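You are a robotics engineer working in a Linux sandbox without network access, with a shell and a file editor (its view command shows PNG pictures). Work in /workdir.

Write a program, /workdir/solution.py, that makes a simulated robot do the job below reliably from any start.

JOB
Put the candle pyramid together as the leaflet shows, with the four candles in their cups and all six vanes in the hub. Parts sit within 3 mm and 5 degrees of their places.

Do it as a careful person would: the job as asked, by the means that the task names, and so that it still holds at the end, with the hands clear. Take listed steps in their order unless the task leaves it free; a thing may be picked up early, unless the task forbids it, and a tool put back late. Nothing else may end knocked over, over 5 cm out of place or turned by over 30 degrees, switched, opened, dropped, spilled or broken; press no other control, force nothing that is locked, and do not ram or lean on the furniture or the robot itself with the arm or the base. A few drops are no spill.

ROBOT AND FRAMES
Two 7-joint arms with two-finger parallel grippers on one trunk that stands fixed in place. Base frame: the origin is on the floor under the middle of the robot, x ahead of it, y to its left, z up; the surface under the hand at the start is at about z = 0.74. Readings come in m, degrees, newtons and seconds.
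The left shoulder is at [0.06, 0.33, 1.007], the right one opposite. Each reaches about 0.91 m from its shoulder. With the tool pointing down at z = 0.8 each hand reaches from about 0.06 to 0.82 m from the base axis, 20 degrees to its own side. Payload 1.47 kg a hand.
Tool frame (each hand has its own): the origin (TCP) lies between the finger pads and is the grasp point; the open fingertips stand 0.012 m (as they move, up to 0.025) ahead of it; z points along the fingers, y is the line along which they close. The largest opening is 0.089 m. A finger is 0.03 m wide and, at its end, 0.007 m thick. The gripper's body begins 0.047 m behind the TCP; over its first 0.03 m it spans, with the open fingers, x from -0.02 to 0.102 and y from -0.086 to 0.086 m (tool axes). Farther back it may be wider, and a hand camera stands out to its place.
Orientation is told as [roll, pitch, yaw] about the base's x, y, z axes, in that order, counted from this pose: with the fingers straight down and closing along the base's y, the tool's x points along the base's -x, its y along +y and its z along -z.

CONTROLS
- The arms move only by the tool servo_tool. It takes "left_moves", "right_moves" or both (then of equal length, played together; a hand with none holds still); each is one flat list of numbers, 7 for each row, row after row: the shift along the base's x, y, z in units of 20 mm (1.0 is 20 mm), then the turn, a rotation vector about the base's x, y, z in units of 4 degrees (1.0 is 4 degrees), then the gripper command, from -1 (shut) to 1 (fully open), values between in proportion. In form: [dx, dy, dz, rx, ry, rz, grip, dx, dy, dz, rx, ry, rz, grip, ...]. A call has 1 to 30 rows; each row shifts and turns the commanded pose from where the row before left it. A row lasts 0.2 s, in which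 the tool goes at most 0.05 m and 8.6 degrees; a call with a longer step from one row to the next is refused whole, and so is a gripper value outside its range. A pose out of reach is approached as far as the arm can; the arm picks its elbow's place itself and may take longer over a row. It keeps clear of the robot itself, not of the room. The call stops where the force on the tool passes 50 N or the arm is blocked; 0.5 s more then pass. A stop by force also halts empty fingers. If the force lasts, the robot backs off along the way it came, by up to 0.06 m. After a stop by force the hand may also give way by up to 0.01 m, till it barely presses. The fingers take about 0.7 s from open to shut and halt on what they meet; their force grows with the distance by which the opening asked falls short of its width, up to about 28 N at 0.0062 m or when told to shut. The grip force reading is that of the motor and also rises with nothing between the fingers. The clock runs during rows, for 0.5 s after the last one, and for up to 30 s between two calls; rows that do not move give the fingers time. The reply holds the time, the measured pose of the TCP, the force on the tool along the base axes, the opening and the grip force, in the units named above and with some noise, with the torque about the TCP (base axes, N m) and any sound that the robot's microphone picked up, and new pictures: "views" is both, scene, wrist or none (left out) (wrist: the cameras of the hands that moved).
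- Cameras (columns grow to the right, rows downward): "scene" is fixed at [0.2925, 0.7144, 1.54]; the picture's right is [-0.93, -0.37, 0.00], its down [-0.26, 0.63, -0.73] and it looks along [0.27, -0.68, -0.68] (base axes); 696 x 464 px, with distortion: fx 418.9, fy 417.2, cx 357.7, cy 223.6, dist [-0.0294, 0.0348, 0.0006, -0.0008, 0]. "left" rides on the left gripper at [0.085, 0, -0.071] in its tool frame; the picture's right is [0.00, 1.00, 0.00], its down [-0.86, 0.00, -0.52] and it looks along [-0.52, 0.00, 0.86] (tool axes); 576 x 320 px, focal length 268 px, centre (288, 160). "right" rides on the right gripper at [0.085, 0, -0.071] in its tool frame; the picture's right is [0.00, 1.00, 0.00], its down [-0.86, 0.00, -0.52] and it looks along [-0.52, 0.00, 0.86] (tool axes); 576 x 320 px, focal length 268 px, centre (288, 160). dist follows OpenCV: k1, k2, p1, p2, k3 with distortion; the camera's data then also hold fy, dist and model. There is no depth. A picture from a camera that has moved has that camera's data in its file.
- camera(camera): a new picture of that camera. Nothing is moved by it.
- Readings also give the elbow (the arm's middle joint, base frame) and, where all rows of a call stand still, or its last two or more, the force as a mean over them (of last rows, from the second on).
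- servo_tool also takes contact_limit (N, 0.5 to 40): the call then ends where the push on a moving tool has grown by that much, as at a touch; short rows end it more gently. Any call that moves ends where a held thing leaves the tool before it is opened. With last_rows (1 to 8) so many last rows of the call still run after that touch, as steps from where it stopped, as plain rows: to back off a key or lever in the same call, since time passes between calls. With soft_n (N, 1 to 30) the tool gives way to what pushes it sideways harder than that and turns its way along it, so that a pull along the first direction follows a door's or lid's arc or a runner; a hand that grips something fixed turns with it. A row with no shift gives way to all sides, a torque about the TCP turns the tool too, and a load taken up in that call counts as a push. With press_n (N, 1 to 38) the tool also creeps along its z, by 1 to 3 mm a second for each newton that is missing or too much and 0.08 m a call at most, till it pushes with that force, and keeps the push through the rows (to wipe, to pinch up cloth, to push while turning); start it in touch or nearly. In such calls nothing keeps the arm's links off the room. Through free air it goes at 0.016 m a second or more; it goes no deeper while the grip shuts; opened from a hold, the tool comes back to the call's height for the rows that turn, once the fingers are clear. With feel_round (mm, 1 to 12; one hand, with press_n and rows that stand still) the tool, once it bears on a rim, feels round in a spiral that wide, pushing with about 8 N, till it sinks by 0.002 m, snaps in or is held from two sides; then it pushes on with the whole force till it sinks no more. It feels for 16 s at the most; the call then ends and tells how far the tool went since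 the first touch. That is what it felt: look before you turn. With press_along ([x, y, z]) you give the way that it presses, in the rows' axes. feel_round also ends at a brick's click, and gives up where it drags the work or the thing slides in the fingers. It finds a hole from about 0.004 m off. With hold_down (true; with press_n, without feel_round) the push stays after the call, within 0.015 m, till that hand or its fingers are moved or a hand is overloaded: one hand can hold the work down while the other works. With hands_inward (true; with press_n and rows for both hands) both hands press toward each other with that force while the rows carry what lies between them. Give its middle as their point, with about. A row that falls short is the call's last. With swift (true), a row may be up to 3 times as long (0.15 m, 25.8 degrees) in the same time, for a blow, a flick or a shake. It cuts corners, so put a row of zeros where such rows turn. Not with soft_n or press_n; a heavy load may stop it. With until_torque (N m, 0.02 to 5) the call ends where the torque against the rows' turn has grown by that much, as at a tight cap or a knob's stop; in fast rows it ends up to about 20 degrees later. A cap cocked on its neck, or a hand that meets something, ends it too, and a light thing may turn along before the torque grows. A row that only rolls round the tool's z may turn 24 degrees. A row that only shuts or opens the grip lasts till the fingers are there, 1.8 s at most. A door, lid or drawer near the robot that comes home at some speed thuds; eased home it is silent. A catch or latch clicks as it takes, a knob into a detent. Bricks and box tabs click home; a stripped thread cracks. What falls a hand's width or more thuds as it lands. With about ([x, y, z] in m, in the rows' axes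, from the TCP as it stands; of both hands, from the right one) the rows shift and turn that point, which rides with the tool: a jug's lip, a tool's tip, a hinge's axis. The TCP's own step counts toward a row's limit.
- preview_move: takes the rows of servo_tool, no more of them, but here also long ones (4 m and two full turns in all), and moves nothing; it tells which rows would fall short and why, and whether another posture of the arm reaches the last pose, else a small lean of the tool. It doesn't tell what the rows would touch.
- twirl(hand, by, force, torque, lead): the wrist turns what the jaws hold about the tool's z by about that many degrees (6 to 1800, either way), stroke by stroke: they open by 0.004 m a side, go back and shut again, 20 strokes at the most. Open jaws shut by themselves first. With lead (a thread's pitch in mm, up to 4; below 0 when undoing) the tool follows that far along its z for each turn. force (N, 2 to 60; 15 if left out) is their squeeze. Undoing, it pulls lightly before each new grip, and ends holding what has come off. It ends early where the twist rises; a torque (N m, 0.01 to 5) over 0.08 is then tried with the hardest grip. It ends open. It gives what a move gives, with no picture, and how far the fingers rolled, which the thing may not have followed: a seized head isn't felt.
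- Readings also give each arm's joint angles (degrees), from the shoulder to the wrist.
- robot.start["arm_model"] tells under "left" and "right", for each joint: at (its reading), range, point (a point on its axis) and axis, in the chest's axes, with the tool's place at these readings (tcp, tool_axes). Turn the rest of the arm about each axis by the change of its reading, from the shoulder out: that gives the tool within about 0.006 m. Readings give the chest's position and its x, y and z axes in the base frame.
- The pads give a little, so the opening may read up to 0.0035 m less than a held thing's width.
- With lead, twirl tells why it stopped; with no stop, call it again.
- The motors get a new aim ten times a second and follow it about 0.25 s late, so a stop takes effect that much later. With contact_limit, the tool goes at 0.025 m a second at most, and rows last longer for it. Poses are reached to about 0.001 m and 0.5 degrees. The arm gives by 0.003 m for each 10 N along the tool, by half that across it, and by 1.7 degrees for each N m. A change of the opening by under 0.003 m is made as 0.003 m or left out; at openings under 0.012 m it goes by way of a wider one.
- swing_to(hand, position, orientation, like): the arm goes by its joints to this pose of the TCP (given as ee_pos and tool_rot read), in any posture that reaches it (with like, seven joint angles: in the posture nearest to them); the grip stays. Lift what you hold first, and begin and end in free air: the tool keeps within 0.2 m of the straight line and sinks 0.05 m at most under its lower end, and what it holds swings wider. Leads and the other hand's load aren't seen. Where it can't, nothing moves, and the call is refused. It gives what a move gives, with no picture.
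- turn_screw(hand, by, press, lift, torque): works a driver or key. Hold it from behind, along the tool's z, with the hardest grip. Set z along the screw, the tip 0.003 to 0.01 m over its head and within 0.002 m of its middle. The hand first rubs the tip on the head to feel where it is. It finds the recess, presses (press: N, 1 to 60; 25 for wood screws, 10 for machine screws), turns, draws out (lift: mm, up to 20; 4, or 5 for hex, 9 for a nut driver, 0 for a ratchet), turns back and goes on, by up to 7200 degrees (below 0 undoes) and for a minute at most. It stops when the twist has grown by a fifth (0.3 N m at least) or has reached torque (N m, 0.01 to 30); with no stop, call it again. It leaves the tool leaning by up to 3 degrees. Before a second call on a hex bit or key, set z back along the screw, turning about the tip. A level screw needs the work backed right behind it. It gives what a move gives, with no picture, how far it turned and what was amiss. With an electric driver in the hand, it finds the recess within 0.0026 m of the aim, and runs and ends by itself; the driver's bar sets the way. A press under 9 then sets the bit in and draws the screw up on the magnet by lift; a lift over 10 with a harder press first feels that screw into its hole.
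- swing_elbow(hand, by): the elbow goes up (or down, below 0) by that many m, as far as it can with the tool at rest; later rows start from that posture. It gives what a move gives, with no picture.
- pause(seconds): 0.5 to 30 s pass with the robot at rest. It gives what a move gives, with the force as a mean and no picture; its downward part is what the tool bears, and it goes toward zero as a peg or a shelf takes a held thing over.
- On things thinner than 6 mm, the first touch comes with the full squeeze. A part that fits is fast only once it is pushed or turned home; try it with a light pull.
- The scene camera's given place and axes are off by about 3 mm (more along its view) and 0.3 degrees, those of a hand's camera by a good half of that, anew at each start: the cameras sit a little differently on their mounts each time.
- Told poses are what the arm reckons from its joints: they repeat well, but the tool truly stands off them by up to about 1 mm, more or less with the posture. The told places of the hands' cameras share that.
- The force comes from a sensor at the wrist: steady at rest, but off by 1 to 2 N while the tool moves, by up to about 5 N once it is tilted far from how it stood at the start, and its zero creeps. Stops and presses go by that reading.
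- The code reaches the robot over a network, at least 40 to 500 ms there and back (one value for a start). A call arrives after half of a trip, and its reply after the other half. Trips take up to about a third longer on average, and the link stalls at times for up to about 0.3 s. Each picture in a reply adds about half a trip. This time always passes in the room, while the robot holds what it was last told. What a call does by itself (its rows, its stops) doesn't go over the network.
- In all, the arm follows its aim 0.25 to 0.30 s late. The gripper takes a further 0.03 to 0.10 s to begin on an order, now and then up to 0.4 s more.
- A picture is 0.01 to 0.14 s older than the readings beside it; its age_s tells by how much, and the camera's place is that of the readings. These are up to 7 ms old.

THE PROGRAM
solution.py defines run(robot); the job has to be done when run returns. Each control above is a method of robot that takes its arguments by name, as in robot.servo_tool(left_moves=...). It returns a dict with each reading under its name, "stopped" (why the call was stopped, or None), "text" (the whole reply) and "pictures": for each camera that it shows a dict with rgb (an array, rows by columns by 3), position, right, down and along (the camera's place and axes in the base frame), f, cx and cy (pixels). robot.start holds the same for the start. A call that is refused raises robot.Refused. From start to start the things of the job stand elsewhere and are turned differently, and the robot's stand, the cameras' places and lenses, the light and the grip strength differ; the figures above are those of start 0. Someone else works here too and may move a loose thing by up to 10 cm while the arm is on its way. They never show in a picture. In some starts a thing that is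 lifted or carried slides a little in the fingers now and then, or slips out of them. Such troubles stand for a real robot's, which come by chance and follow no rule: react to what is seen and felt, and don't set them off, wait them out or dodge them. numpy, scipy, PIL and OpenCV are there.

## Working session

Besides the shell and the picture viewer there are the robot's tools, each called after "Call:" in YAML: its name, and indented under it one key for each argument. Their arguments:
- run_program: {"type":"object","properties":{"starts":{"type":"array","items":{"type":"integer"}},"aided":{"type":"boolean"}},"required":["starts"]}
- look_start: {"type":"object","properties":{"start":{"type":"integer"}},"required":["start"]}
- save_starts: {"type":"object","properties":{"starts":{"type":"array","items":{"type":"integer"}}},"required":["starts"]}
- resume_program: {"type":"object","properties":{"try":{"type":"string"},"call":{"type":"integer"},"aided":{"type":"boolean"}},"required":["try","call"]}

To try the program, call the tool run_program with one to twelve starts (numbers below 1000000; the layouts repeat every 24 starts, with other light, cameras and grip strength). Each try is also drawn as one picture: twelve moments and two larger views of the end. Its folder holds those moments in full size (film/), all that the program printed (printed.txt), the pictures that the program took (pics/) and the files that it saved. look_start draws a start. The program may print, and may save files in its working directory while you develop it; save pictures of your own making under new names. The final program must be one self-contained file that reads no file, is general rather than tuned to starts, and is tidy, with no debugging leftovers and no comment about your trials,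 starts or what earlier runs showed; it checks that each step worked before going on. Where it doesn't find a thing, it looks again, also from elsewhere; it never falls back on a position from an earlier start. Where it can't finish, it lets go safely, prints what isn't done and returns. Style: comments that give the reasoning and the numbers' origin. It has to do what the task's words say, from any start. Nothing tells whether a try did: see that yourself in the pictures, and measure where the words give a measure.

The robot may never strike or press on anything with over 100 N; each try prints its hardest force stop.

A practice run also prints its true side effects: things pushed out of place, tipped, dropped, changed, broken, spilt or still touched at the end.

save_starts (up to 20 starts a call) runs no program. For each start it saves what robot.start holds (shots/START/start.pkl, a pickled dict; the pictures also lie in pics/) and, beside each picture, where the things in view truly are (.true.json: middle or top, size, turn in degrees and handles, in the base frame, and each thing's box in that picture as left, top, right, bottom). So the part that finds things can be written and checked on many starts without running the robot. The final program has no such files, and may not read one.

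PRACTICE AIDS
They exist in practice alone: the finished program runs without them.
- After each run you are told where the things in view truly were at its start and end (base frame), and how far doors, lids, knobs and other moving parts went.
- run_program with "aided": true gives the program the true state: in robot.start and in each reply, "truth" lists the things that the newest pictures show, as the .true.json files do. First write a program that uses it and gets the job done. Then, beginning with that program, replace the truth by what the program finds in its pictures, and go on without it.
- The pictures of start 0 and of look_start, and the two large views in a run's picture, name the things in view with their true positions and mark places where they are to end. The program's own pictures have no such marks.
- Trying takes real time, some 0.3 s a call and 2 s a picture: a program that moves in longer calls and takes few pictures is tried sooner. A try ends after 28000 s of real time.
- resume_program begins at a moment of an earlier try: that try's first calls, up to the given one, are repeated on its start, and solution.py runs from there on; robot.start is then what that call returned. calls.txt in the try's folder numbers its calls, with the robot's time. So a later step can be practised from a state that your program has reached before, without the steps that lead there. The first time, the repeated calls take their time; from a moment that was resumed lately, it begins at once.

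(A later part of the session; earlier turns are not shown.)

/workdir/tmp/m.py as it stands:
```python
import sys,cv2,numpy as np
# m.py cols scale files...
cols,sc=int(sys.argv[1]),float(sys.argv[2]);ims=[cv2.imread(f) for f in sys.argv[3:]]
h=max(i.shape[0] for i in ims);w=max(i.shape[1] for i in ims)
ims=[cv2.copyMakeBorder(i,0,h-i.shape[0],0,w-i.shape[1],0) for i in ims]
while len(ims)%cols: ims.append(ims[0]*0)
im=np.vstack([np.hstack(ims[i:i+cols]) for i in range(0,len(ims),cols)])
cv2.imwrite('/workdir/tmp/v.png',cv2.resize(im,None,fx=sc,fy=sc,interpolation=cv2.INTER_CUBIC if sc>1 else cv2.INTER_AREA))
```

```bash
cd /workdir && cat src/e_motion.py
```

```text
# ---------------------------------------------------------------------------
# The arms: what they can reach, what they would touch, and moving them.
# ---------------------------------------------------------------------------

# Link measures, read from robot.start["arm_model"].
UPPER_ARM, FOREARM, FOREARM_BEND = 0.2977, 0.3512, np.radians(12.75)
WRIST_OFFSET, WRIST_TO_TCP = 0.076, 0.2468
# Near its end stop (175) the last joint makes the arm throw its elbow about.
ROLL_LIMIT = 155
MOST_ROWS = 30  # in one call
TOOL_DOWN = turn("x", 180)  # fingers down, camera towards +x
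READING_ZERO = np.diag([-1.0, 1.0, -1.0])  # the tool's axes where its angles read zero


class Trouble(Exception):
    """A step didn't work out; the caller tries it another way or gives up."""


@dataclass
class Posture:
    strain: np.ndarray  # 0 for an easy posture, over 1 where it can't be reached
    roll: np.ndarray  # angle of the last joint
    elbow: np.ndarray
    wrist: np.ndarray


class Arm:
    def __init__(self, name, start):
        self.name = name
        self.side = 1 if name == "left" else -1
        chest = frame(start["chest position"], np.array(start["chest axes"]).T)
        self.shoulder = carry(chest, start["arm_model"][name]["point"][0])
        self.mount = np.eye(4)  # from the camera's told pose to its true one
        self.grip_command = 1.0
        self.held = None  # the part in the fingers ...
        self.hold = None  # ... its pose in the tool's frame ...
        self.grip = None  # ... and the grip that it was taken with
        self.read(start)
        # It waits beside the mat, where the other arm never needs to go.
        self.rest = frame(self.shoulder + (0.25, 0.2 * self.side, 0.09)) @ turn("z", 40 * self.side) @ TOOL_DOWN

    def read(self, reply):
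        angles = reply[f"{self.name}_tool_rot"]
        self.tool = frame(reply[f"{self.name}_ee_pos"],
                          Rotation.from_euler("xyz", angles, degrees=True).as_matrix() @ READING_ZERO)
        self.opening = reply[f"{self.name}_gripper_width"]
        self.force = np.array(reply[f"{self.name}_wrist_force"])
        self.joints = reply[f"{self.name}_joint angles"]
        self.elbow = np.array(reply[f"{self.name}_elbow"])
        if self.held:
            self.held.pose = self.tool @ self.hold

    @property
    def grip_now(self):
        """The grip as it has turned out."""
        return replace(self.grip, tool=inverse(self.hold))

    @property
    def outline(self):
        """What of the hand may stand in the other camera's way."""
        return [(finger_shadow(round(self.opening, 3)), self.tool), (HAND_BODY, self.tool)]

    def posture(self, tools):
        """The elbow-up posture for each of an array of tool poses."""
        def across(v, axis):
            return unit(v - np.sum(v * axis, axis=-1, keepdims=True) * axis)

        tool_x, tool_z = tools[:, :3, 0], tools[:, :3, 2]
        flange = tools[:, :3, 3] - WRIST_TO_TCP * tool_z
        offset = across(flange - self.shoulder, tool_z)
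        # The wrist's sideways offset lies in the plane of forearm and tool, so iterate.
        for _ in range(12):
            wrist = flange - WRIST_OFFSET * offset
            span = np.linalg.norm(wrist - self.shoulder, axis=1, keepdims=True)
            line = (wrist - self.shoulder) / span
            along = np.clip((UPPER_ARM ** 2 - FOREARM ** 2 + span ** 2) / (2 * span), -UPPER_ARM, UPPER_ARM)
            above = across(UP, line)
            elbow = self.shoulder + along * line + np.sqrt(UPPER_ARM ** 2 - along ** 2) * above
            link = unit(wrist - elbow)
            axis = np.cos(FOREARM_BEND) * link + np.sin(FOREARM_BEND) * np.cross(np.cross(above, line), link)
            previous, offset = offset, unit(offset + across(axis, tool_z))
        roll = np.degrees(np.arctan2(np.sum(np.cross(offset, tool_x) * tool_z, axis=1),
                                     np.sum(offset * tool_x, axis=1)))
        bend = angle_between(axis, tool_z)
        out, from_other = (np.hypot(*(wrist - self.shoulder * (1, side, 1))[:, :2].T) for side in (1, -1))
        strain = np.max([(span[:, 0] - 0.56) / (UPPER_ARM + FOREARM - 0.006 - 0.56),  # stretched out
                         (0.22 - out) / 0.08,  # folded over the shoulder
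                         (0.33 - from_other) / 0.08,  # up against the other arm's shoulder
                         (np.abs(roll) - 110) / (ROLL_LIMIT - 110),
                         (35 - bend) / 20, (bend - 120) / 30,  # the wrist straight or doubled up
                         (offset[:, 2] * -1 - 0.5) / 0.3,  # the wrist flipped over
                         angle_between(previous, offset) / 1.0,
                         np.zeros(len(tools))], axis=0)
        return Posture(strain, roll, elbow, wrist)

    def spheres(self, tools, opening):
        """Centres of the spheres that fill hand and arm for each pose, their radii and room."""
        hand, posture = hand_spheres(round(opening, 3)), self.posture(tools)
        centres = np.einsum("nij,kj->nki", tools[:, :3, :3], hand[:, :3]) + tools[:, None, :3, 3]
        flange = tools[:, :3, 3] - WRIST_TO_TCP * tools[:, :3, 2]
        links = [flange] + [posture.wrist + share * (posture.elbow - posture.wrist) for share in np.linspace(0, 1, 6)]
        links += [(posture.elbow + self.shoulder) / 2]
        radii = [0.048, 0.07] + [0.06] * 6
        return (np.concatenate([centres, np.stack(links, axis=1)], axis=1),
                np.r_[hand[:, 3], radii], np.r_[hand[:, 4], [0.015] * len(links)])


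@functools.lru_cache(maxsize=None)
def part_spheres(kind):
    """Small spheres over a part's surface, for checking where it is carried."""
    shape = SHAPES[kind]
    points = np.vstack([shape.corners, shape.surface[0]])
    return points[np.unique(np.round(points / 0.014), axis=0, return_index=True)[1]]


def glide(start, end, extra_turns=0, step=0.012, degrees=3.0):
    """Poses on the straight way from start to end. The turn is split into one about the
    vertical and a tip, so that what is upright at both ends stays upright."""
    x, y, z, w = Rotation.from_matrix(end[:3, :3] @ start[:3, :3].T).as_quat(canonical=True)
    about_vertical = np.degrees(2 * np.arctan2(z, w))
    tip = as_step(turn("z", -about_vertical) @ frame(axes=end[:3, :3] @ start[:3, :3].T))[3:]
    about_vertical += 360 * extra_turns
    count = int(max(gap(start, end) / step, np.hypot(about_vertical, np.degrees(np.linalg.norm(tip))) / degrees)) + 1
    shares = np.arange(1, count + 1)[:, None] / count
    poses = np.tile(np.eye(4), (count, 1, 1))
    poses[:, :3, 3] = start[:3, 3] + shares * (end[:3, 3] - start[:3, 3])
    turns = Rotation.from_rotvec(shares * UP * about_vertical, degrees=True) * Rotation.from_rotvec(shares * tip)
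    poses[:, :3, :3] = turns.as_matrix() @ start[:3, :3]
    return poses


def paced(poses, speed):
    """One pose for each row of a move along these poses, at up to `speed` (m a row), easing in and out."""
    poses = np.array(poses)
    turns = Rotation.from_matrix(poses[:, :3, :3])
    moves = np.c_[np.diff(poses[:, :3, 3], axis=0) / speed,
                  (turns[1:] * turns[:-1].inv()).as_rotvec(degrees=True) / 7]  # a row may turn 8.6 degrees
    steps = np.linalg.norm(moves.reshape(-1, 2, 3), axis=2).max(axis=1)
    # The arm cuts corners, so a right angle is given one more row on either side.
    corners = np.r_[0, angle_between(moves[1:], moves[:-1]) / 90 * (np.minimum(steps[1:], steps[:-1]) > 0.01), 0]
    progress = np.r_[0, np.cumsum(steps + corners[1:] + corners[:-1] + 1e-6)]
    count = int(np.ceil(progress[-1])) + 2
    pace = np.minimum(np.minimum(np.arange(count) + 1, count - np.arange(count) - 0.5) / 2.2, 1)
    marks = np.minimum(np.cumsum(pace) / pace.sum(), 1) * progress[-1]
    return [frame([np.interp(mark, progress, poses[:, k, 3]) for k in range(3)], axes)
            for mark, axes in zip(marks, Slerp(progress, turns)(marks).as_matrix())] + [poses[-1]]


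class Router:
    """Ways through free air for one arm, from where it is to a goal. A way is a list of poses."""

    def __init__(self, rig, arm, goal, opening):
        self.arm, self.ends = arm, np.array([arm.tool, goal])
        self.room = functools.partial(rig.room, arm, opening=opening, loaded=bool(arm.held))
        self.random = np.random.default_rng(len(rig.failures))
        # Near its ends a way may be as tight or as stretched as they are themselves.
        self.strain_allowed = max(1.0, arm.posture(self.ends).strain.max() + 0.03)
        self.end_room = np.minimum(self.room(self.ends), 0.012) - 0.002

    def free_count(self, poses):
        """How many of these poses the arm can go through, one after the other."""
        along = self.arm.posture(poses)
        easy = (along.strain < self.strain_allowed) & (np.abs(np.diff(along.roll, prepend=along.roll[0])) < 40)
        poses = poses[:np.cumprod(easy).sum()]
        from_ends = cdist(poses[:, :3, 3], self.ends[:, :3, 3])
        wanted = np.minimum((self.end_room + 0.15 * np.maximum(from_ends - 0.02, 0)).min(axis=1), 0.02)
        return np.cumprod(self.room(poses) >= wanted).sum() if len(poses) else 0

    def direct(self, a, b):
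        """The straight way after a up to b if it is free, turning whichever way round the wrist can."""
        for way in (np.concatenate([[a], glide(a, b, extra_turns)]) for extra_turns in (0, 1, -1)):
            if self.arm.posture(way).strain.max() < self.strain_allowed and self.free_count(way) == len(way):
                return list(way[1:])
        return None

    def random_aim(self):
        """A pose somewhere between the ends and the resting place, tilted as one of the ends is."""
        places = np.vstack([self.ends[:, :3, 3], self.arm.rest[:3, 3]])
        aim = turn("z", self.random.normal(0, self.random.choice((5, 30, 120)))) @ self.random.choice(self.ends)
        aim[:3, 3] = self.random.uniform(places.min(axis=0) - (0.05, 0.15, 0), places.max(axis=0) + (0.1, 0.15, 0.2))
        return aim

    def shortened(self, way):
        """The way with its detours cut off."""
        for skip in np.unique(np.linspace(1, len(way) - 1, 12).astype(int))[::-1] if len(way) > 2 else []:
            cut = self.direct(way[0], way[skip]) if skip > 1 else way[1:2]
            if cut:
                return way[:1] + cut[:-1] + self.shortened(way[skip:])
        return way

    def search(self, a, b):
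        """Grow free ways from both poses towards random aims, until a straight one joins two of them."""
        def nearest(ways, pose):
            differences = (np.array([way[-1] for way in ways]) - pose) * (0.08, 0.08, 0.08, 1)
            return ways[np.argmin(np.sum(differences ** 2, axis=(1, 2)))]

        trees = [[a]], [[b]]
        for side in (0, 1) * 200:
            aim = self.random_aim()
            way = nearest(trees[side], aim)
            onward = glide(way[-1], aim)[:20]
            count = self.free_count(np.concatenate([way[-1:], onward])) - 2
            trees[side].extend(way + list(onward[:steps]) for steps in range(count, 0, -3))
            if count > 0:
                way = way + list(onward[:count])
                back = nearest(trees[1 - side], way[-1])[::-1]
                joint = self.direct(way[-1], back[0])
                if joint:
                    way = self.shortened(self.shortened(way + joint + back[1:])[::-1])
                    return way if side else way[::-1]
        return None

    def ways(self):
        """The shortest way, then some that lead past an easy pose in front of the shoulder."""
        def between(a, b):
            return self.direct(a, b) or self.search(a, b)

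        way = between(*self.ends)
        if way:
            yield way
        for x, y, z in ((0.38, 0, 0.15), (0.36, -0.15, 0.22), (0.32, 0.15, 0.2)):
            via = frame(self.arm.shoulder + (x, y * self.arm.side, z)) @ TOOL_DOWN
            first = self.free_count(via[None]) and between(self.ends[0], via)
            second = first and between(via, self.ends[1])
            if second:
                yield first + second


class Rig:
    """The robot, and the things it knows of."""

    def __init__(self, robot):
        self.robot = robot
        self.arms = [Arm(name, robot.start) for name in ("right", "left")]
        self.parts = []
        self.mat = None  # its near right and far left corners
        self.room_made = False
        self.failures = []  # the arm and tool pose of each try at a part or a seat that came to nothing

    def other(self, arm):
        return self.arms[1 - self.arms.index(arm)]

    def all_of(self, *kinds):
        return [part for part in self.parts if part.kind in kinds]

    def one(self, kind):
        return self.all_of(kind)[0]

    def blockers(self, *apart_from):
        return [(part.shape, part.pose) for part in self.parts if part not in apart_from]

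    def times_failed(self, arm, tools):
        """For each of an array of tool poses, how often one much like it has come to nothing."""
        return sum((np.linalg.norm(tools[..., :3, 3] - pose[:3, 3], axis=-1) < 0.015)
                   & (np.sum(tools[..., :3, :3] * pose[:3, :3], axis=-2).min(axis=-1) > np.cos(np.radians(20)))
                   for failed, pose in self.failures if failed is arm)

    # --- What a pose would cost -------------------------------------------

    def room(self, arm, tools, opening, ignore=(), loaded=False, other_tool=None):
        """The least spare room (m) of hand and arm at each pose; below zero is too close.

        With `loaded`, the part in the hand counts too. The other arm is taken
        where it stands, or at `other_tool` (a pose and an opening).
        """
        if len(tools) > 100:  # in batches, to keep the tables of distances small
            return np.concatenate([self.room(arm, half, opening, ignore, loaded, other_tool)
                                   for half in np.array_split(tools, 2)])
        centres, radii, keep = arm.spheres(tools, opening)
        # Only the fingers go lower than the wooden holders, which are under 30 mm high.
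        floor = TABLE + np.where(radii > 0.011, 0.028, 0.0)
        if loaded:
            points = carry(arm.hold, part_spheres(arm.held.kind))
            carried = np.einsum("nij,kj->nki", tools[:, :3, :3], points) + tools[:, None, :3, 3]
            centres = np.concatenate([centres, carried], axis=1)
            radii, keep = np.r_[radii, np.full(len(points), 0.004)], np.r_[keep, np.full(len(points), 0.002)]
            floor = np.r_[floor, np.full(len(points), TABLE)]
            ignore = (*ignore, arm.held)
        need = radii + keep
        spare = np.minimum((centres[..., 2] - floor - need).min(axis=1), 0.03)
        flat, within = centres.reshape(-1, 3), np.tile(need + 0.03, len(tools))
        for part in self.parts:
            if part not in ignore:
                distance = part.shape.distance(carry(inverse(part.pose), flat), within)
                spare = np.minimum(spare, (distance.reshape(len(tools), -1) - need).min(axis=1))
        other = self.other(arm)
        other_pose, other_opening = other_tool or (other.tool, other.opening)
        theirs, their_radii, their_keep = other.spheres(other_pose[None], other_opening)
        apart = cdist(flat, theirs[0]) - (their_radii + their_keep)
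        return np.minimum(spare, (apart.min(axis=1).reshape(len(tools), -1) - need).min(axis=1))

    def cost(self, arm, tools, opening, **surroundings):
        """A price for each pose: infinite where it is out of reach or too close to something.
        No grip turns out quite as planned, so the limits are a little wider once a part is held."""
        most_strain, least_room = (1.04, -1.5 * MM) if arm.held else (1.0, 0.0)
        strain = arm.posture(tools).strain
        price = np.full(len(tools), np.inf)
        fit = strain < most_strain
        if fit.any():
            spare = self.room(arm, tools[fit], opening, **surroundings)
            price[fit] = np.where(spare > least_room, 2 * strain[fit] ** 2 + 2 * np.exp(-spare / 0.005), np.inf)
        return price

    # --- Commands -----------------------------------------------------------

    def note(self, reply):
        """Take in a reply's readings. A part that has slipped out has to be found again."""
        for arm in self.arms:
            arm.read(reply)
        for arm in self.arms:
            # The thinnest thing held, a vane's blade, keeps the fingers 2 mm apart.
            if arm.held and arm.opening < MM:
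                part, arm.held = arm.held, None
                self.parts.remove(part)
                raise Trouble(f"the {part.kind} has slipped out of the {arm.name} hand")
        return reply

    def rows(self, arm, poses):
        """The moves that lead through these poses, as an argument for the robot."""
        rows = []
        for previous, pose in zip([arm.tool, *poses], poses):
            turned = Rotation.from_matrix(pose[:3, :3] @ previous[:3, :3].T).as_rotvec(degrees=True)
            rows += [*(pose[:3, 3] - previous[:3, 3]) / 0.02, *turned / 4, arm.grip_command]
        return {f"{arm.name}_moves": np.round(rows, 5).tolist()}

    def send(self, arm, poses, slack=0.006, **options):
        """Run through these poses, one row each. Returns why the robot stopped, if it did."""
        for first in range(0, len(poses), MOST_ROWS):
            batch = poses[first:first + MOST_ROWS]
            reply = self.robot.servo_tool(**self.rows(arm, batch), **options)
            sent(self, arm, batch, reply)  #D
            if self.note(reply)["stopped"] or gap(arm.tool, batch[-1]) > slack:
                return reply["stopped"] or "it fell short"
        return None

    def move(self, arm, poses, slack=0.006):
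        stopped = self.send(arm, poses, slack)
        if stopped:
            raise Trouble(f"the {arm.name} arm didn't get where it was sent ({stopped})")

    def straight(self, arm, goal, speed=0.012, slack=0.006):
        self.move(arm, paced([arm.tool, *glide(arm.tool, goal)], speed), slack)

    def feel(self, arm, offsets, limit=4.0):
        """Creep through these offsets from where the tool is, one row each, and tell whether a touch
        stopped it. The stop comes a row late and each millimetre adds 3 N, so rows are kept short."""
        return bool(self.send(arm, [frame(offset) @ arm.tool for offset in offsets], contact_limit=limit))

    def in_reach(self, arm, way):
        """Ask the robot, which knows its joints' ends and its own body."""
        poses = way[::-((len(way) - 1) // MOST_ROWS + 1)][::-1]
        text = self.robot.preview_move(**self.rows(arm, poses))["text"]
        if "fall short" in text: dbg("      preview:", len(way), text[:300])  #D
        return "fall short" not in text

    def lift_elbow(self, arm):
        """The elbow tends to sag sideways on a long move, where it wasn't planned for."""
        if arm.elbow[2] < arm.posture(arm.tool[None]).elbow[0, 2] - 0.015:
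            reply = self.robot.swing_elbow(hand=arm.name, by=0.2)
            sent(self, arm, [arm.tool], reply)  #D
            self.note(reply)

    def try_travel(self, arm, goal, opening=None, then=None):
        """Go to the goal if there is a free way, and the arm can go on from there to the
        pose `then`. An empty hand takes up this opening on the way.

        An arm that can't follow its rows strays from the free way, so the very rows of each call are
        previewed. A long way takes several calls; where the rest of it fails, another is looked for.
        """
        onward, ahead = [] if then is None else list(glide(goal, then, step=0.03)), []
        for _ in range(8):
            ways = itertools.chain([ahead] * bool(ahead), Router(self, arm, goal, opening or arm.opening).ways())
            choices = (paced([arm.tool, *way], 0.028 if arm.held else 0.04) for way in ways)
            rows = next((rows for rows in choices if self.in_reach(arm, rows + onward)
                         and (len(rows + onward) <= MOST_ROWS or self.in_reach(arm, rows[:MOST_ROWS]))), None)
            if rows is None:
                break
            if opening:
                arm.grip_command = 2 * opening / FULL_OPENING - 1
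            self.move(arm, rows[:MOST_ROWS])
            self.lift_elbow(arm)
            ahead = rows[MOST_ROWS:]
            if not ahead:
                return True
        dbg("      no route", arm.name, goal[:3, 3].round(3))  #D
        self.failures += [(arm, pose) for pose in onward[-1:]]
        return False

    def park(self, arm):
        """Take the arm to its resting place; the other goes first if it stands in the way."""
        def gets_there(arm):
            return gap(arm.tool, arm.rest) < 0.02 or self.try_travel(arm, arm.rest)

        if not (gets_there(arm) or gets_there(self.other(arm)) and gets_there(arm)):
            raise Trouble(f"no free way back for the {arm.name} arm")

    def set_opening(self, arm, opening):
        arm.grip_command = float(np.clip(2 * opening / FULL_OPENING - 1, -1, 1))
        self.send(arm, [arm.tool] * 3)

    def load_on(self, arm):
        """The downward force on the tool, as a mean."""
        self.note(self.robot.pause(seconds=0.8))
        return -arm.force[2]

    def unwind(self):
        """The arms may start with the last joint near its stop: swing each to an easy posture."""
        for arm in self.arms:
            # A swing may sink by 0.05 m, and the leaflet reaches to 0.27 m over the mat.
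            self.straight(arm, shift(z=max(0, TABLE + 0.38 - arm.tool[2, 3])) @ arm.tool, 0.03)
        for arm in sorted(self.arms, key=lambda arm: -arm.side * arm.tool[1, 3]):
            goal = shift(z=0.04) @ arm.rest
            angles = Rotation.from_matrix(goal[:3, :3] @ READING_ZERO).as_euler("xyz", degrees=True)
            self.note(self.robot.swing_to(hand=arm.name, position=goal[:3, 3].tolist(), orientation=angles.tolist(),
                                          like=[-40, -35, 0, 125, 0, 90, 0]))

    def snap(self, arm):
        reply = self.robot.camera(camera=arm.name)
        view = View(reply["pictures"][arm.name], arm, self.other(arm))
        seen(view, reply)  #D
        return view
```

```bash
cd /workdir && cat src/g_look.py; ls runs | tail -12; cat runs/043_*4026*/printed.txt 2>/dev/null
```

```text
# ---------------------------------------------------------------------------
# Looking: the survey of the mat, and close measurements of single parts.
# ---------------------------------------------------------------------------

LOOK_DOWN = frame(axes=np.array([[0, -1, 0], [-1, 0, 0], [0, 0, -1.0]]))
# Views that cover one half of the mat, each spot from several sides: the point looked
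# at (x, y to the arm's side), the camera's distance, its azimuth and its lean.
SURVEY = [(0.36, 0.42, 0.45, 0, -18), (0.56, 0.44, 0.45, 0, -10), (0.76, 0.42, 0.46, 0, 3),
          (0.75, 0.14, 0.46, -15, 3), (0.55, 0.08, 0.45, -20, -12), (0.37, 0.12, 0.45, -15, -20)]
SECOND_LOOK = [(0.34, 0.3, 0.42, 30, -25), (0.6, 0.55, 0.44, 35, 5), (0.88, 0.5, 0.52, 15, 22),
               (0.9, 0.22, 0.54, -10, 24), (0.7, -0.02, 0.48, -35, 14), (0.4, -0.05, 0.44, -50, 8)]
# How loosely a seated part sits in its carrier, in its own axes. Holes are about 0.3 mm too wide.
PLAY = {"turntable": spread((0.3, 0.3, 0.7), (1, 1, 0)), "tree": spread((0.5, 0.5, 2), (1, 1, 0)),
        "pillar": spread((0.3, 0.3, 1), (0.4, 0.4, 0)), "bar": spread((0.7, 0.7, 1), (0.15, 0.15, 0.3)),
        "candle": spread((1, 1, 2), (2, 2, 0)), "hub": spread((0.6, 0.6, 2), (1, 1, 5)),
        "vane": spread((0.4, 0.4, 2), (2, 2, 1.5)), "base": spread((2, 2, 0.8), (0.1, 0.1, 1.5))}


def looking(target, distance, azimuth, lean):
    """The tool's pose when its camera looks at the target, leaning from straight down towards the azimuth."""
    return frame(target) @ turn("z", azimuth) @ turn("y", -lean) @ LOOK_DOWN @ shift(z=-distance) @ inverse(CAMERA)


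def carriers(part):
    """The part and those under it, down to the base."""
    return [part] + (carriers(part.seat.carrier) if part.seat else [])


def displace(rig, part, pose):
    """Give a part a new pose; what it carries goes along."""
    motion = pose @ inverse(part.pose)
    for other in rig.parts:
        if part in carriers(other):
            other.pose = motion @ other.pose


def forget(rig, part):
    """Take a part off the list, with what it carried, so that the next survey searches for them."""
    rig.parts = [other for other in rig.parts if part not in carriers(other)]


def pinch(arm):
    """The spot where the pads hold a part. It can slide between them and turn about their normal."""
    return arm.tool @ shift(z=fingertip(arm.opening) - 0.012)


def refit(rig, views, parts, reach=5):
    """Fit these parts together to the pictures and correct their poses. Returns for each part
    how well the pictures show its edges (0 to 1), or None where it is hidden.

    The first picture counts as exact; the others may be off as a whole, as the arms'
    readings are. So the parts' places to each other come out better than their places in the room.
    """
    motions = []  # for each: a frame as it stands, where it is expected, and how far it may be from there
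    for part in parts:
        holder = next((arm for arm in rig.arms if arm.held is part), None)
        if holder:
            sigma = spread(3, 6) if holder.grip.rough else spread((2, 0.3, 2), (0.5, 1, 0.5))
            motions.append((pinch(holder), pinch(holder), sigma))
        elif part.seat:
            if part.kind in (*ROUND, "hub"):
                part.seat.local = part.seat.local @ turn("z", heading(inverse(part.seat.pose) @ part.pose))
            motions.append((part.pose, part.seat.pose, PLAY[part.kind]))
        elif part.kind == "base":
            motions.append((part.pose, shift(*part.pose[:2, 3], TABLE) @ turn("z", heading(part.pose)), PLAY["base"]))
        else:
            tips = 2 if part.kind == "turntable" or (part.kind == "vane" and tilt(part.pose) > 10) else 0.3
            motions.append((frame(part.middle), frame(part.middle), spread((2.5, 2.5, 0.7), (tips, tips, 2.5))))
    motions += [(frame(parts[0].middle), frame(parts[0].middle), spread(0.8, 0.1))] * (len(views) - 1)
    origins, pivots, sigmas = zip(*motions)
    undo = [inverse(origin) for origin in origins]

    def motion(indices, unknowns):
        total = np.eye(4)
        for k in indices:
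            total = pivots[k] @ nudge(unknowns[6 * k:6 * k + 6]) @ undo[k] @ total
        return total

    def chain(part):
        return [parts.index(link) for link in carriers(part) if link in parts]

    sightings = [Sighting(view, part.shape, lambda u, links=chain(part) + [len(parts) + v - 1] * (v > 0), pose=part.pose:
                          motion(links, u) @ pose, rig.blockers(part))
                 for v, view in enumerate(views) for part in parts]
    start = np.concatenate([as_step(inverse(pivot) @ origin) for pivot, origin in zip(pivots, origins)])
    fit = fit_edges(sightings, np.concatenate(sigmas), reach, start)
    for part, pose in [(part, motion(chain(part), fit.unknowns) @ part.pose) for part in rig.parts]:
        part.pose = pose
    for arm in rig.arms:
        if arm.held:
            arm.hold = inverse(arm.tool) @ arm.held.pose
    shown = [fit.shown[fit.owners % len(parts) == k] for k in range(len(parts))]
    fitted(rig, views, parts, fit, shown)  #D
    return {part: edges.mean() if len(edges) > 20 else None for part, edges in zip(parts, shown)}


def best_guess(rig, views, parts, guesses, pivot, sigma):
    """Of these motions of the frame `pivot`, the one that lays the most of the parts' edges on
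    the pictures, after a fit. The first guess, the likeliest, has a head start."""
    def fit_from(guess):
        return fit_edges([Sighting(view, part.shape, lambda u, part=part: pivot @ guess @ nudge(u) @ inverse(pivot) @ part.pose,
                                   rig.blockers(*parts)) for view in views for part in parts], sigma, reach=7)

    fits = [fit_from(guess) for guess in guesses]
    index = int(np.argmax([fit.support + 0.04 * (fit is fits[0]) for fit in fits]))
    dbg("      guess", parts[0].kind, fmt(guesses[index] @ nudge(fits[index].unknowns)), [round(float(fit.support), 2) for fit in fits][:12])  #D
    return pivot @ guesses[index] @ nudge(fits[index].unknowns) @ inverse(pivot)


def find_rotor(rig, views):
    """The hub turns at a touch. The colour of its vanes tells roughly where to, else its slots do."""
    hub, vanes = rig.one("hub"), [vane for vane in rig.all_of("vane") if vane.seat]
    held = [(arm.held.shape, arm.held.pose) for arm in rig.arms if arm.held]

    def colour(angle):
        motion = hub.pose @ turn("z", angle) @ inverse(hub.pose)
        return sum(fill(views, Part("vane", motion @ vane.pose), held) for vane in vanes)

    angles = sorted(range(4, 360, 4), key=colour)[-4:] if vanes else range(6, 60, 6)
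    motion = best_guess(rig, views, [hub] + vanes, [turn("z", angle) for angle in (0, *angles)], hub.pose,
                        spread(1.5, (0.5, 0.5, 4)))
    displace(rig, hub, hub.pose @ turn("z", heading(inverse(hub.pose) @ motion @ hub.pose)))


def find_in_hand(rig, arm, views):
    """Search for a held part that has slid down or swung round between the pads."""
    down = inverse(arm.tool)[:3, :3] @ -UP * (1, 0, 1)
    # From one guess to the next its far end moves by 5 mm, which a fit can bridge.
    length = np.linalg.norm(carry(arm.held.pose, arm.held.shape.corners) - pinch(arm)[:3, 3], axis=1).max()
    guesses = [frame(down * slide) @ turn("y", swing * sign) for slide in (0, 0.007, 0.014)
               for swing in np.arange(0, 36, np.degrees(0.005 / length)) for sign in (1, -1)[:1 + (swing > 0)]]
    motion = best_guess(rig, views, [arm.held], guesses, pinch(arm), spread((3, 0.5, 3), (1, 4, 1)))
    arm.held.pose = motion @ arm.held.pose
    arm.hold = inverse(arm.tool) @ arm.held.pose


def borne_out(rig, views, part, support):
    """Whether a part's edges and colour are where they should be. What is hidden is taken on trust."""
    return support is None or (support > CLEARLY_SHOWN and fill(views, part, rig.blockers(part)) > 0.45)


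def clearly_gone(rig, views, part, support):
    return support is not None and support < 0.3 and fill(views, part, rig.blockers(part)) < 0.4


def settle(part):
    """One picture tells distance poorly, but a loose part lies on the mat or stands square in the rack."""
    racked = shift(*part.pose[:2, 3], TABLE) @ turn("z", heading(part.pose)) @ RACKED
    if tilt(part.pose) > 10 and abs(over_mat(part)) < 0.0035:
        part.pose = shift(z=-over_mat(part)) @ part.pose
    elif part.kind == "vane" and tilt(part.pose) < 10 and gap(part.pose, racked) < 0.005:
        part.pose = racked


def viewpoints(rig, arm, points, other_tools, distances=(0.18, 0.23, 0.3)):
    """Tool poses from which the arm's camera sees these points well, the best first. They keep clear
    of the other hand at each of `other_tools`. They look along the line that its fingers close on,
    which shows what its own camera can't: how far away things are, and how a held part has swung."""
    centre, other = points.mean(axis=0), rig.other(arm)
    tools = np.array([looking(centre, distance, azimuth, lean) for distance in distances
                      for azimuth in range(0, 360, 15) for lean in (-75, -65, -50, -35, 0, 20)])
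    eyes = (tools @ CAMERA)[:, :3, 3]
    prices = 15 * np.linalg.norm(eyes - centre, axis=1) - 4 * np.abs(unit(eyes - centre) @ other.tool[:3, 1])
    strain = arm.posture(tools).strain
    prices += 2 * strain ** 2
    for tool in other_tools:
        fit = np.isfinite(prices) & (strain < 0.9)
        spare = np.zeros(len(tools))
        spare[fit] = rig.room(arm, tools[fit], FULL_OPENING, other_tool=(tool, other.opening))
        prices[spare < 0.012] = np.inf
    best = [index for (index,) in ranked(prices)[:60]]
    for index in best:
        hidden = np.zeros(len(points), bool)
        for shape, pose in rig.blockers() + other.outline:
            hidden |= shape.hides(carry(inverse(pose), points), carry(inverse(pose), eyes[index]))
        prices[index] += 8 * hidden.mean()
    return tools[sorted(best, key=lambda index: prices[index])]


def watch(rig, arm, points, *others):
    """Bring the free hand's camera to bear on the points. Tells whether it could."""
    if any(rig.try_travel(arm, tool, FULL_OPENING) for tool in viewpoints(rig, arm, points, *others)[:5]):
        return True
    rig.park(arm)
    return False


def look_over(rig, spots):
    """Pictures of the mat from each free hand, taken from higher up where the pyramid is in the way."""
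    views = {arm: [] for arm in rig.arms if not arm.held}
    for arm in rig.arms:
        rig.park(arm)
    for arm in views:
        rig.set_opening(arm, FULL_OPENING)
        for x, y, distance, azimuth, lean in spots:
            for more in (0, 0.04, 0.08):
                tool = looking((x, y * arm.side, TABLE), distance + more, azimuth * arm.side, lean)
                if rig.room(arm, tool[None], FULL_OPENING)[0] > 0.02 and rig.try_travel(arm, tool):
                    views[arm].append(rig.snap(arm))
                    break
        rig.park(arm)
    return views


def calibrate(rig, by_arm):
    """Find how each camera sits on its hand."""
    for views in by_arm.values():
        fit_mount(views)
    base = Search(Votes(sum(by_arm.values(), [])), "base").best([])
    for arm, views in by_arm.items():
        arm.mount, fit = fit_mount(views, base.part if base.quality > 1 else None)
        dbg("mount", arm.name, fmt(arm.mount), "%.2f" % fit.support)  #D


def still_there(rig, votes, part):
    views = [view for view in votes.nearest_views(part, rig.blockers(part)) if np.linalg.norm(view.eye - part.middle) < 0.6]
    if views and part.kind == "hub" and part.seat:
        find_rotor(rig, views)
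    # Seated parts hide each other from above; they are checked from close by while the work goes on.
    if not views or part.seat or any(arm.held is part for arm in rig.arms):
        return True
    return borne_out(rig, views, part, refit(rig, views, [part], reach=4)[part])


def survey(rig):
    """Bring the list of things up to date: keep those that are still there, and search for the rest."""
    views = []
    for spots in (SURVEY, SECOND_LOOK):
        by_arm = look_over(rig, spots)
        if rig.mat is None:
            calibrate(rig, by_arm)
        views += sum(by_arm.values(), [])
        votes = Votes(views)
        rig.mat = rig.mat or votes.mat_corners()
        votes.claim_beyond(*rig.mat)
        for base in rig.all_of("base"):
            if not still_there(rig, votes, base):
                found = Search(votes, "base").best([])
                if found.quality > 0.7:
                    displace(rig, base, max(found.part.pose @ spins("bar"), key=lambda pose: pose[:3, 0] @ base.pose[:3, 0]))
        known = rig.all_of("leaflet", "base") or list(filter(None, [votes.leaflet()]))
        # A part may have been missed because its holder was placed wrongly, so a second look finds these anew.
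        trusted = rig.all_of(*STEPS, *HOLDERS) if spots is SURVEY else rig.all_of(*STEPS)
        known += [part for part in trusted if still_there(rig, votes, part)]
        [dbg("   GONE", part.kind, part.middle.round(3)) for part in rig.parts if part not in known]  #D
        take_stock(votes, known)
        rig.parts = known
        for part in rig.all_of(*STEPS):
            settle(part)
        if all(len(rig.all_of(kind)) >= count for kind, count in KIT.items()):
            break
042_start3031
042_start3032
043_start4018
043_start4019
043_start4020
043_start4021
043_start4022
043_start4023
043_start4024
043_start4025
043_start4026
043_start4027
Setback: the left hand met something on its way to the bar.
Setback: the vane has slipped out of the left hand.
Setback: the vane has slipped out of the left hand.
Setback: found no way to take up the vane.
Setback: found no way to take up the vane.
Setback: found no way to take up the vane.
Setback: the vane has rolled over where it was laid down.
Setback: the right hand met something on its way to the vane.
The candle pyramid is put together.
```

```bash
cd /workdir && ls runs/043_start4026 && ls runs/043_start4026/pics | wc -l && head -5 runs/043_start4026/calls.txt | cut -c1-300 && wc -l runs/043_start4026/calls.txt && grep -n -i "stop\|touch" runs/043_start4026/calls.txt | cut -c1-220 | head -60; cat dev/hooks.py | head -80; ls dev tmp/*.sh
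```

```text
calls.txt
film
film.png
pics
printed.txt
solution.py
584
1 1.9 s servo_tool
2 3.6 s servo_tool
3 7.2 s swing_to
4 10.9 s swing_to
5 11.1 s preview_move
1194 runs/043_start4026/calls.txt
import pickle as _pk, time as _time, os as _os
_LOG=None
def dbg(*a):
    global _LOG
    if _LOG is None: _LOG=open('log.txt','w')
    print(*a,file=_LOG,flush=True)
U6=np.array([1e3,1e3,1e3,57.2958,57.2958,57.2958])
def fmt(pose): return str(((as_step(pose)*U6).round(1)+0.0).tolist())
_NAME={'pyramid base':'base','turntable':'turntable','wooden fir tree':'tree','pillar':'pillar','bridge bar':'bar','candle':'candle','vane hub':'hub','vane':'vane'}
_N=[0,0]
def seen(view,reply):
    tr=reply.get('truth');view.truth=(tr['things'] if isinstance(tr,dict) else tr) or []
    _N[0]+=1;view.number=_N[0]
def fitted(rig,views,parts,fit,shown):
    _N[1]+=1
    dbg('    fit %d views'%_N[1],[v.number for v in views],'offs',[(fit.unknowns[6*k:6*k+3]*1000).round(1).tolist() for k in range(len(parts),len(parts)+len(views)-1)])
    newest=max(views,key=lambda v:v.number)
    T=newest.truth+[t for v in views for t in v.truth]
    for k,p in enumerate(parts):
        c=[t for t in T if _NAME.get(t['name'])==p.kind and np.linalg.norm(p.middle-t['centre'])<0.03]
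        t=min(c,key=lambda t:round(np.linalg.norm(p.middle-t['centre']),2),default=None)
        dbg('       %-9s sup %.2f n%4d fill %.2f'%(p.kind,shown[k].mean() if len(shown[k]) else 0,len(shown[k]),fill(views,p,rig.blockers(p))),'d',((fit.unknowns[6*k:6*k+6]*U6).round(1)+0.0).tolist(),
            'T %s tilt %.1f/%.1f'%(((p.middle-t['centre'])*1000).round(1).tolist(),tilt(p.pose),t['tilt']) if t else '')
    if len(views)<=2 and all(np.linalg.norm(v.eye-parts[0].middle)<0.4 for v in views):
        ims=[]
        for v in views:
            im=v.rgb[...,::-1].astype(np.uint8).copy()
            for p in parts:
                px=v.project(carry(p.pose,v.edges_of(p.shape,p.pose,rig.blockers(p))[0])).round().astype(int)
                im[px[:,1],px[:,0]]=(255,255,0)
            ims.append(im)
        cv2.imwrite('fit%03d.jpg'%_N[1],np.hstack(ims),[cv2.IMWRITE_JPEG_QUALITY,92])
_T=[0.0,0]
def sent(rig,arm,poses,reply):
    old=arm.tool; arm.read(reply); _T[0]=reply['time']
    dev=(arm.elbow-arm.posture(arm.tool[None]).elbow[0])*1000
    dbg("         rows",arm.name,len(poses),"err",fmt(inverse(poses[-1])@arm.tool),"F",arm.force.round(1),"w %.1f"%(arm.opening*1000),'ELB %s'%dev.round() if np.linalg.norm(dev)>70 else '',(reply["stopped"] or "")[:75],"t %.1f"%reply["time"])
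def checkpoint(rig):
    _T[1]+=1
    dbg('CHECKPOINT',_T[1],'seated',sum(bool(p.seat) for p in rig.parts),'t %.1f'%_T[0],'cpu %.0f'%_time.process_time(),'rss',__import__('resource').getrusage(0).ru_maxrss//1024)
    if not any(a.held for a in rig.arms):
        _pk.dump(dict(parts=[(p.kind,p.pose,p.seat and (rig.parts.index(p.seat.carrier),p.seat.local,p.seat.depth)) for p in rig.parts],mat=rig.mat,mounts=[a.mount for a in rig.arms],grips=[a.grip_command for a in rig.arms],tools=[a.tool for a in rig.arms],t=_T[0]),open('state%d.pkl'%_T[1],'wb'))
tmp/hc.sh
tmp/insp.sh
tmp/lg.sh

dev:
awk.py
chat.py
collect.py
drop.py
elbow.py
hooks.py
offset.py
probe.py
stop.py
stop1.py
```

View /workdir/runs/043_start4026/film.png

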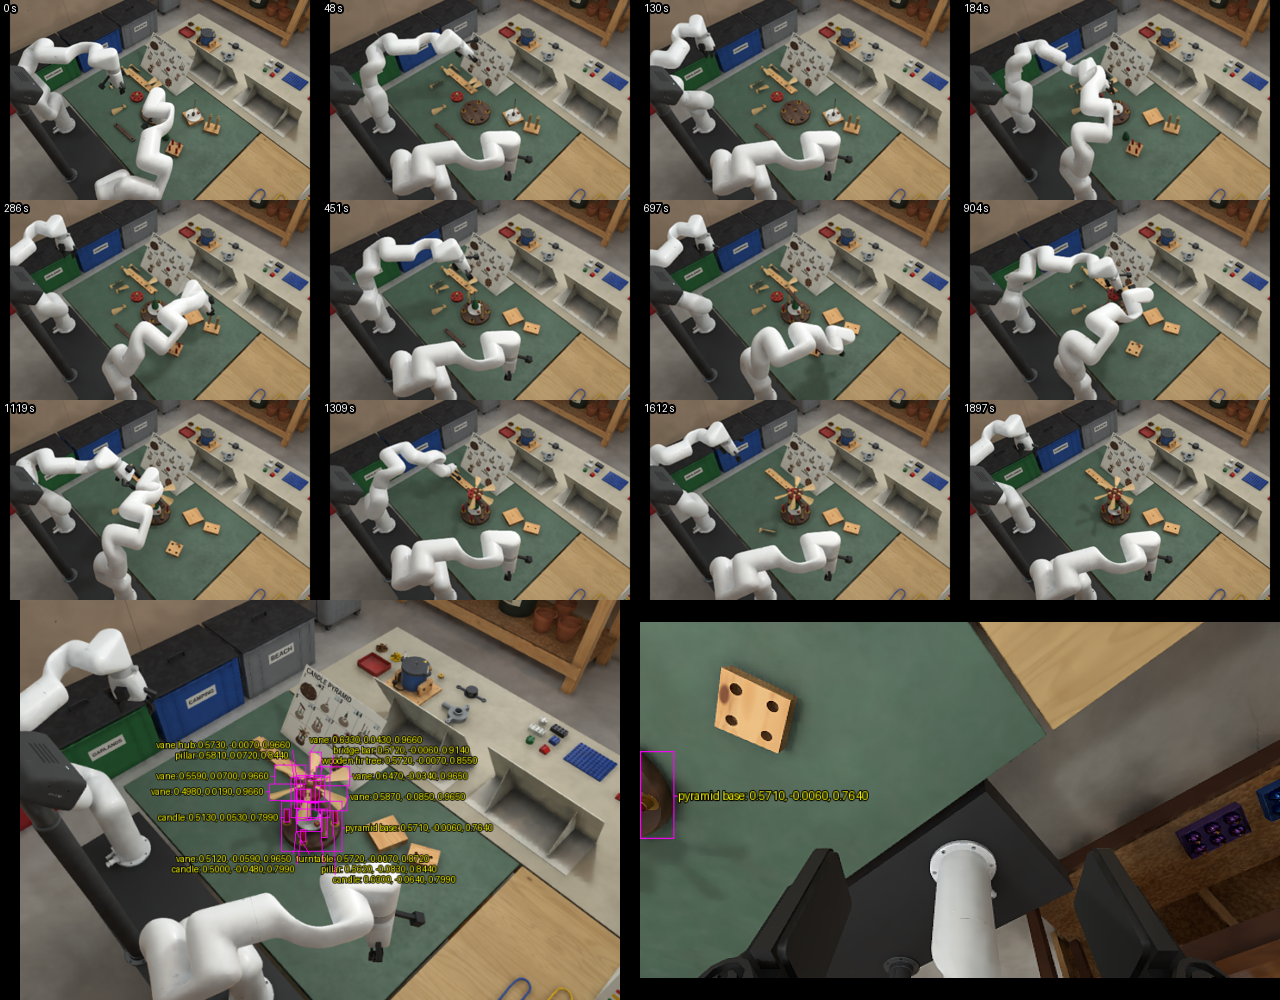

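```bash
cd /workdir && cat tmp/lg.sh tmp/insp.sh tmp/ed.py build.py; ls runs/043_start4026/pics | sed -n 1,20p
```

```text
#!/bin/bash
# brief log: troubles and anything unusual
for d in "$@"; do echo "== $d: $(grep -c SEATED $d/log.txt) checks, $(grep CHECKPOINT $d/log.txt | tail -1)"
python3 - "$d" <<'PY'
import sys,re
L=open(sys.argv[1]+'/log.txt').read().splitlines();out=[];take='';n=0
for i,l in enumerate(L):
    if l.startswith('take'):
        take=l;n=0;w=l.split()
        if float(w[4])>6 or 'stop' in l: out.append('%d %s %s %s %s'%(i+1,w[1],w[2],w[4],' '.join(w[13:])))
    elif 'TROUBLE' in l or 'GONE' in l: out.append('%d %s'%(i+1,l.strip()[:120]))
    elif 'no route' in l: out.append('%d noroute'%(i+1))
    elif 'lowered' in l:
        n+=1
        if n>1: out.append('%d again %s'%(i+1,take.split()[1]))
    elif 'SEATED' in l and not l.endswith('None') and float(l.split()[-1])<0.6: out.append('%d %s'%(i+1,l.strip()))
    elif 'guess' in l and 'hub' not in l: out.append('%d %s'%(i+1,l.strip()[:60]))
    elif 'stopped' in l and 'force on the tool changed' not in l and 'rows' in l: out.append('%d %s'%(i+1,l[l.index('stopped'):][:70]))
print(' | '.join(out))
PY
done
#!/bin/bash
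f=""
for r in "$@"; do f="$f $(ls $r/pics/*.png | sort -V | tail -4 | head -1)"; done
python3 tmp/m.py 3 0.85 $f
def sub(name, old, new, count=1):
    import glob
    path=glob.glob(f'/workdir/src/{name}*')[0] if len(name)==1 else '/workdir/'+name
    s=open(path).read()
    assert old in s, (path, old[:70])
    open(path,'w').write(s.replace(old,new,count))
import sys,glob,re,pickle
final='--final' in sys.argv
args=[a for a in sys.argv[1:] if not a.startswith('--')]
s=''.join(open(f).read() for f in sorted(glob.glob('/workdir/src/*.py')))
if final: s=''.join(l for l in s.splitlines(True) if not l.rstrip().endswith('#D'))
else: s+='\n\n'+open('/workdir/dev/hooks.py').read()
if '--resume' in sys.argv:   # build.py --resume runs/NNN_startS CHECKPOINT [dev files]
    run,n,*args=args
    raw=open(f'{run}/state{n}.pkl','rb').read();t=pickle.loads(raw)['t']
    calls=[l.split() for l in open(f'{run}/calls.txt') if l[0].isdigit()]
    print('call',[c for c in calls if abs(float(c[1])-t)<0.25][:4])
    s+=f'''
def restore(robot):
    S=_pk.loads({raw!r})
    robot.start.setdefault('arm_model',{pickle.load(open('/workdir/shots/'+str(int(run.split('start')[1].strip('/'))%24)+'/start.pkl','rb'))['arm_model']!r})
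    rig=Rig(robot);rig.mat=S['mat'];rig.parts=[Part(k,p) for k,p,_ in S['parts']];rig.room_made=True
    for part,(_,_,seat) in zip(rig.parts,S['parts']):
        if seat: part.seat=Seat(rig.parts[seat[0]],*seat[1:])
    for a,m,g in zip(rig.arms,S['mounts'],S['grips']): a.mount,a.grip_command=m,g
    return rig
def run(robot):
    rig=restore(robot);assemble(rig)
    wind_up(rig)
'''
for f in args: s+='\n\n'+open(f).read()
open('/workdir/solution.py','w').write(s)
open('/workdir/tmp/sol.py','w').write(s)
000_left.json
000_left.png
000_right.json
000_right.png
000_scene.json
000_scene.png
015_right.json
015_right.png
018_right.json
018_right.png
021_right.json
021_right.png
025_right.json
025_right.png
029_right.json
029_right.png
032_right.json
032_right.png
039_left.json
039_left.png
```

```bash
cd /workdir && awk '$2>1180 && $2<1800' runs/043_start4026/calls.txt | grep -v preview | awk '{printf "%s:%s:%s ", $1,$2,substr($4,1,3)}' | fold -w 220 | head -60
```

```text
721:1180.9:ser 724:1187.9:ser 726:1190.2:ser 729:1197.9:ser 731:1200.4:ser 733:1204.9:ser 734:1205.0:cam 735:1205.2:cam 736:1208.8:ser 737:1208.9:cam 738:1209.1:cam 739:1214.5:ser 740:1215.7:ser 741:1216.8:ser 742:1217.9
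:ser 743:1219.0:ser 744:1219.1:cam 745:1219.3:cam 746:1221.3:ser 747:1224.2:ser 748:1224.4:cam 749:1224.6:cam 751:1231.0:ser 753:1234.6:ser 754:1234.8:cam 755:1236.3:pau 756:1238.3:ser 757:1241.4:ser 758:1242.9:ser 759:1
244.7:ser 761:1248.9:ser 762:1250.8:ser 764:1253.7:ser 765:1253.8:cam 767:1256.2:ser 768:1256.3:cam 770:1258.6:ser 771:1258.8:cam 773:1261.7:ser 774:1261.8:cam 776:1264.1:ser 777:1264.3:cam 779:1266.6:ser 780:1266.7:cam 
782:1270.7:ser 783:1272.6:ser 785:1275.4:ser 786:1275.6:cam 788:1277.9:ser 789:1278.0:cam 791:1280.3:ser 792:1280.5:cam 794:1283.4:ser 795:1283.6:cam 797:1285.9:ser 798:1286.0:cam 800:1288.4:ser 801:1288.5:cam 803:1292.4
:ser 805:1308.8:ser 806:1308.9:cam 807:1310.5:pau 808:1312.3:ser 809:1315.4:ser 810:1317.4:ser 811:1319.9:ser 812:1321.4:pau 814:1327.5:ser 816:1332.3:ser 817:1332.5:cam 818:1332.7:cam 819:1334.7:ser 820:1337.8:ser 821:1
339.5:ser 822:1341.0:ser 823:1343.9:ser 826:1351.0:ser 827:1352.4:swi 829:1354.4:ser 831:1359.1:ser 833:1363.3:ser 834:1363.5:cam 835:1363.7:cam 836:1367.3:ser 837:1367.5:cam 838:1367.7:cam 839:1373.6:ser 840:1374.7:ser 
841:1374.9:cam 842:1375.1:cam 843:1377.2:ser 844:1380.1:ser 845:1380.2:cam 846:1380.5:cam 848:1389.8:ser 850:1393.9:ser 851:1395.8:ser 853:1398.6:ser 854:1398.8:cam 856:1401.1:ser 857:1401.2:cam 859:1403.6:ser 860:1403.7
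:cam 862:1406.6:ser 863:1406.8:cam 865:1409.1:ser 866:1409.3:cam 868:1411.7:ser 869:1411.8:cam 871:1415.7:ser 872:1417.2:swi 873:1418.5:ser 875:1421.3:ser 876:1421.5:cam 878:1423.8:ser 879:1424.0:cam 881:1426.3:ser 882:1
426.4:cam 884:1429.3:ser 885:1429.5:cam 887:1431.8:ser 888:1432.0:cam 890:1434.3:ser 891:1434.4:cam 893:1438.3:ser 894:1445.5:ser 896:1448.3:ser 897:1448.5:cam 899:1450.8:ser 900:1450.9:cam 902:1453.2:ser 903:1453.4:cam 
905:1456.3:ser 906:1456.4:cam 908:1458.8:ser 909:1458.9:cam 911:1461.2:ser 912:1461.4:cam 914:1465.3:ser 915:1466.6:ser 917:1469.5:ser 918:1469.6:cam 920:1472.0:ser 921:1472.1:cam 923:1474.4:ser 924:1474.6:cam 926:1477.5
:ser 927:1477.6:cam 929:1480.0:ser 930:1480.1:cam 932:1482.5:ser 933:1482.6:cam 935:1486.5:ser 936:1488.0:swi 937:1495.1:ser 939:1498.0:ser 940:1498.1:cam 942:1500.5:ser 943:1500.6:cam 945:1503.0:ser 946:1503.1:cam 948:1
506.0:ser 949:1506.2:cam 951:1508.5:ser 952:1508.6:cam 954:1511.0:ser 955:1511.1:cam 957:1515.0:ser 958:1516.5:swi 959:1517.8:ser 961:1520.6:ser 962:1520.8:cam 964:1523.1:ser 965:1523.2:cam 967:1525.6:ser 968:1525.7:cam 
970:1528.7:ser 971:1528.8:cam 973:1531.1:ser 974:1531.2:cam 976:1533.6:ser 977:1533.7:cam 979:1537.6:ser 980:1539.0:swi 982:1551.1:ser 983:1551.2:cam 984:1552.8:pau 985:1554.7:ser 986:1557.8:ser 987:1559.3:ser 988:1561.8
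:ser 989:1563.2:pau 990:1563.4:cam 992:1569.2:ser 993:1572.7:ser 994:1575.7:ser 995:1577.2:ser 996:1578.7:ser 997:1581.6:ser 998:1581.7:cam 1000:1586.2:ser 1001:1587.5:ser 1003:1590.4:ser 1004:1590.5:cam 1006:1592.8:ser 
1007:1593.0:cam 1009:1595.3:ser 1010:1595.5:cam 1012:1598.4:ser 1013:1598.5:cam 1015:1600.8:ser 1016:1601.0:cam 1018:1603.3:ser 1019:1603.4:cam 1021:1607.4:ser 1022:1609.1:ser 1024:1612.0:ser 1025:1612.2:cam 1027:1614.5:
ser 1028:1614.6:cam 1030:1616.9:ser 1031:1617.1:cam 1033:1620.0:ser 1034:1620.2:cam 1036:1622.5:ser 1037:1622.6:cam 1039:1624.9:ser 1040:1625.1:cam 1042:1629.0:ser 1043:1630.5:swi 1045:1638.8:ser 1046:1640.1:swi 1047:164
0.2:cam 1048:1641.8:pau 1049:1643.5:ser 1050:1646.6:ser 1051:1648.3:ser 1052:1650.8:ser 1053:1652.2:pau 1056:1659.6:ser 1057:1661.1:swi 1059:1663.2:ser 1062:1670.2:ser 1064:1673.2:ser 1065:1674.6:swi 1066:1674.7:cam 1067
:1674.9:cam 1068:1678.9:ser 1069:1681.3:ser 1070:1683.4:ser 1073:1690.4:ser 1075:1693.6:ser 1076:1695.2:swi 1078:1699.9:ser 1079:1701.6:ser 1081:1704.5:ser 1082:1704.6:cam 1084:1706.9:ser 1085:1707.1:cam 1087:1709.5:ser 
1088:1709.6:cam 1090:1712.5:ser 1091:1712.7:cam 1093:1715.0:ser 1094:1715.1:cam 1096:1717.5:ser 1097:1717.6:cam 1099:1721.6:ser 1100:1723.0:swi 1102:1731.5:ser 1103:1733.3:swi 1104:1736.8:ser 1105:1738.5:ser 1106:1740.0:
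ser 1107:1741.5:ser 1108:1744.4:ser 1109:1744.6:cam 1111:1747.1:ser 1112:1747.2:cam 1113:1748.8:pau 1114:1750.5:ser 1115:1753.6:ser 1116:1755.3:ser 1117:1757.8:ser 1118:1759.2:pau 1120:1763.9:ser 1122:1768.6:ser 1123:176
8.7:cam 1124:1768.9:cam 1125:1770.7:ser 1126:1773.8:ser 1127:1775.3:ser 1128:1776.9:ser 1129:1779.8:ser 1132:1786.8:ser 1133:1788.5:swi 1135:1790.8:ser 1136:1792.0:swi 1139:1799.5:ser 
```

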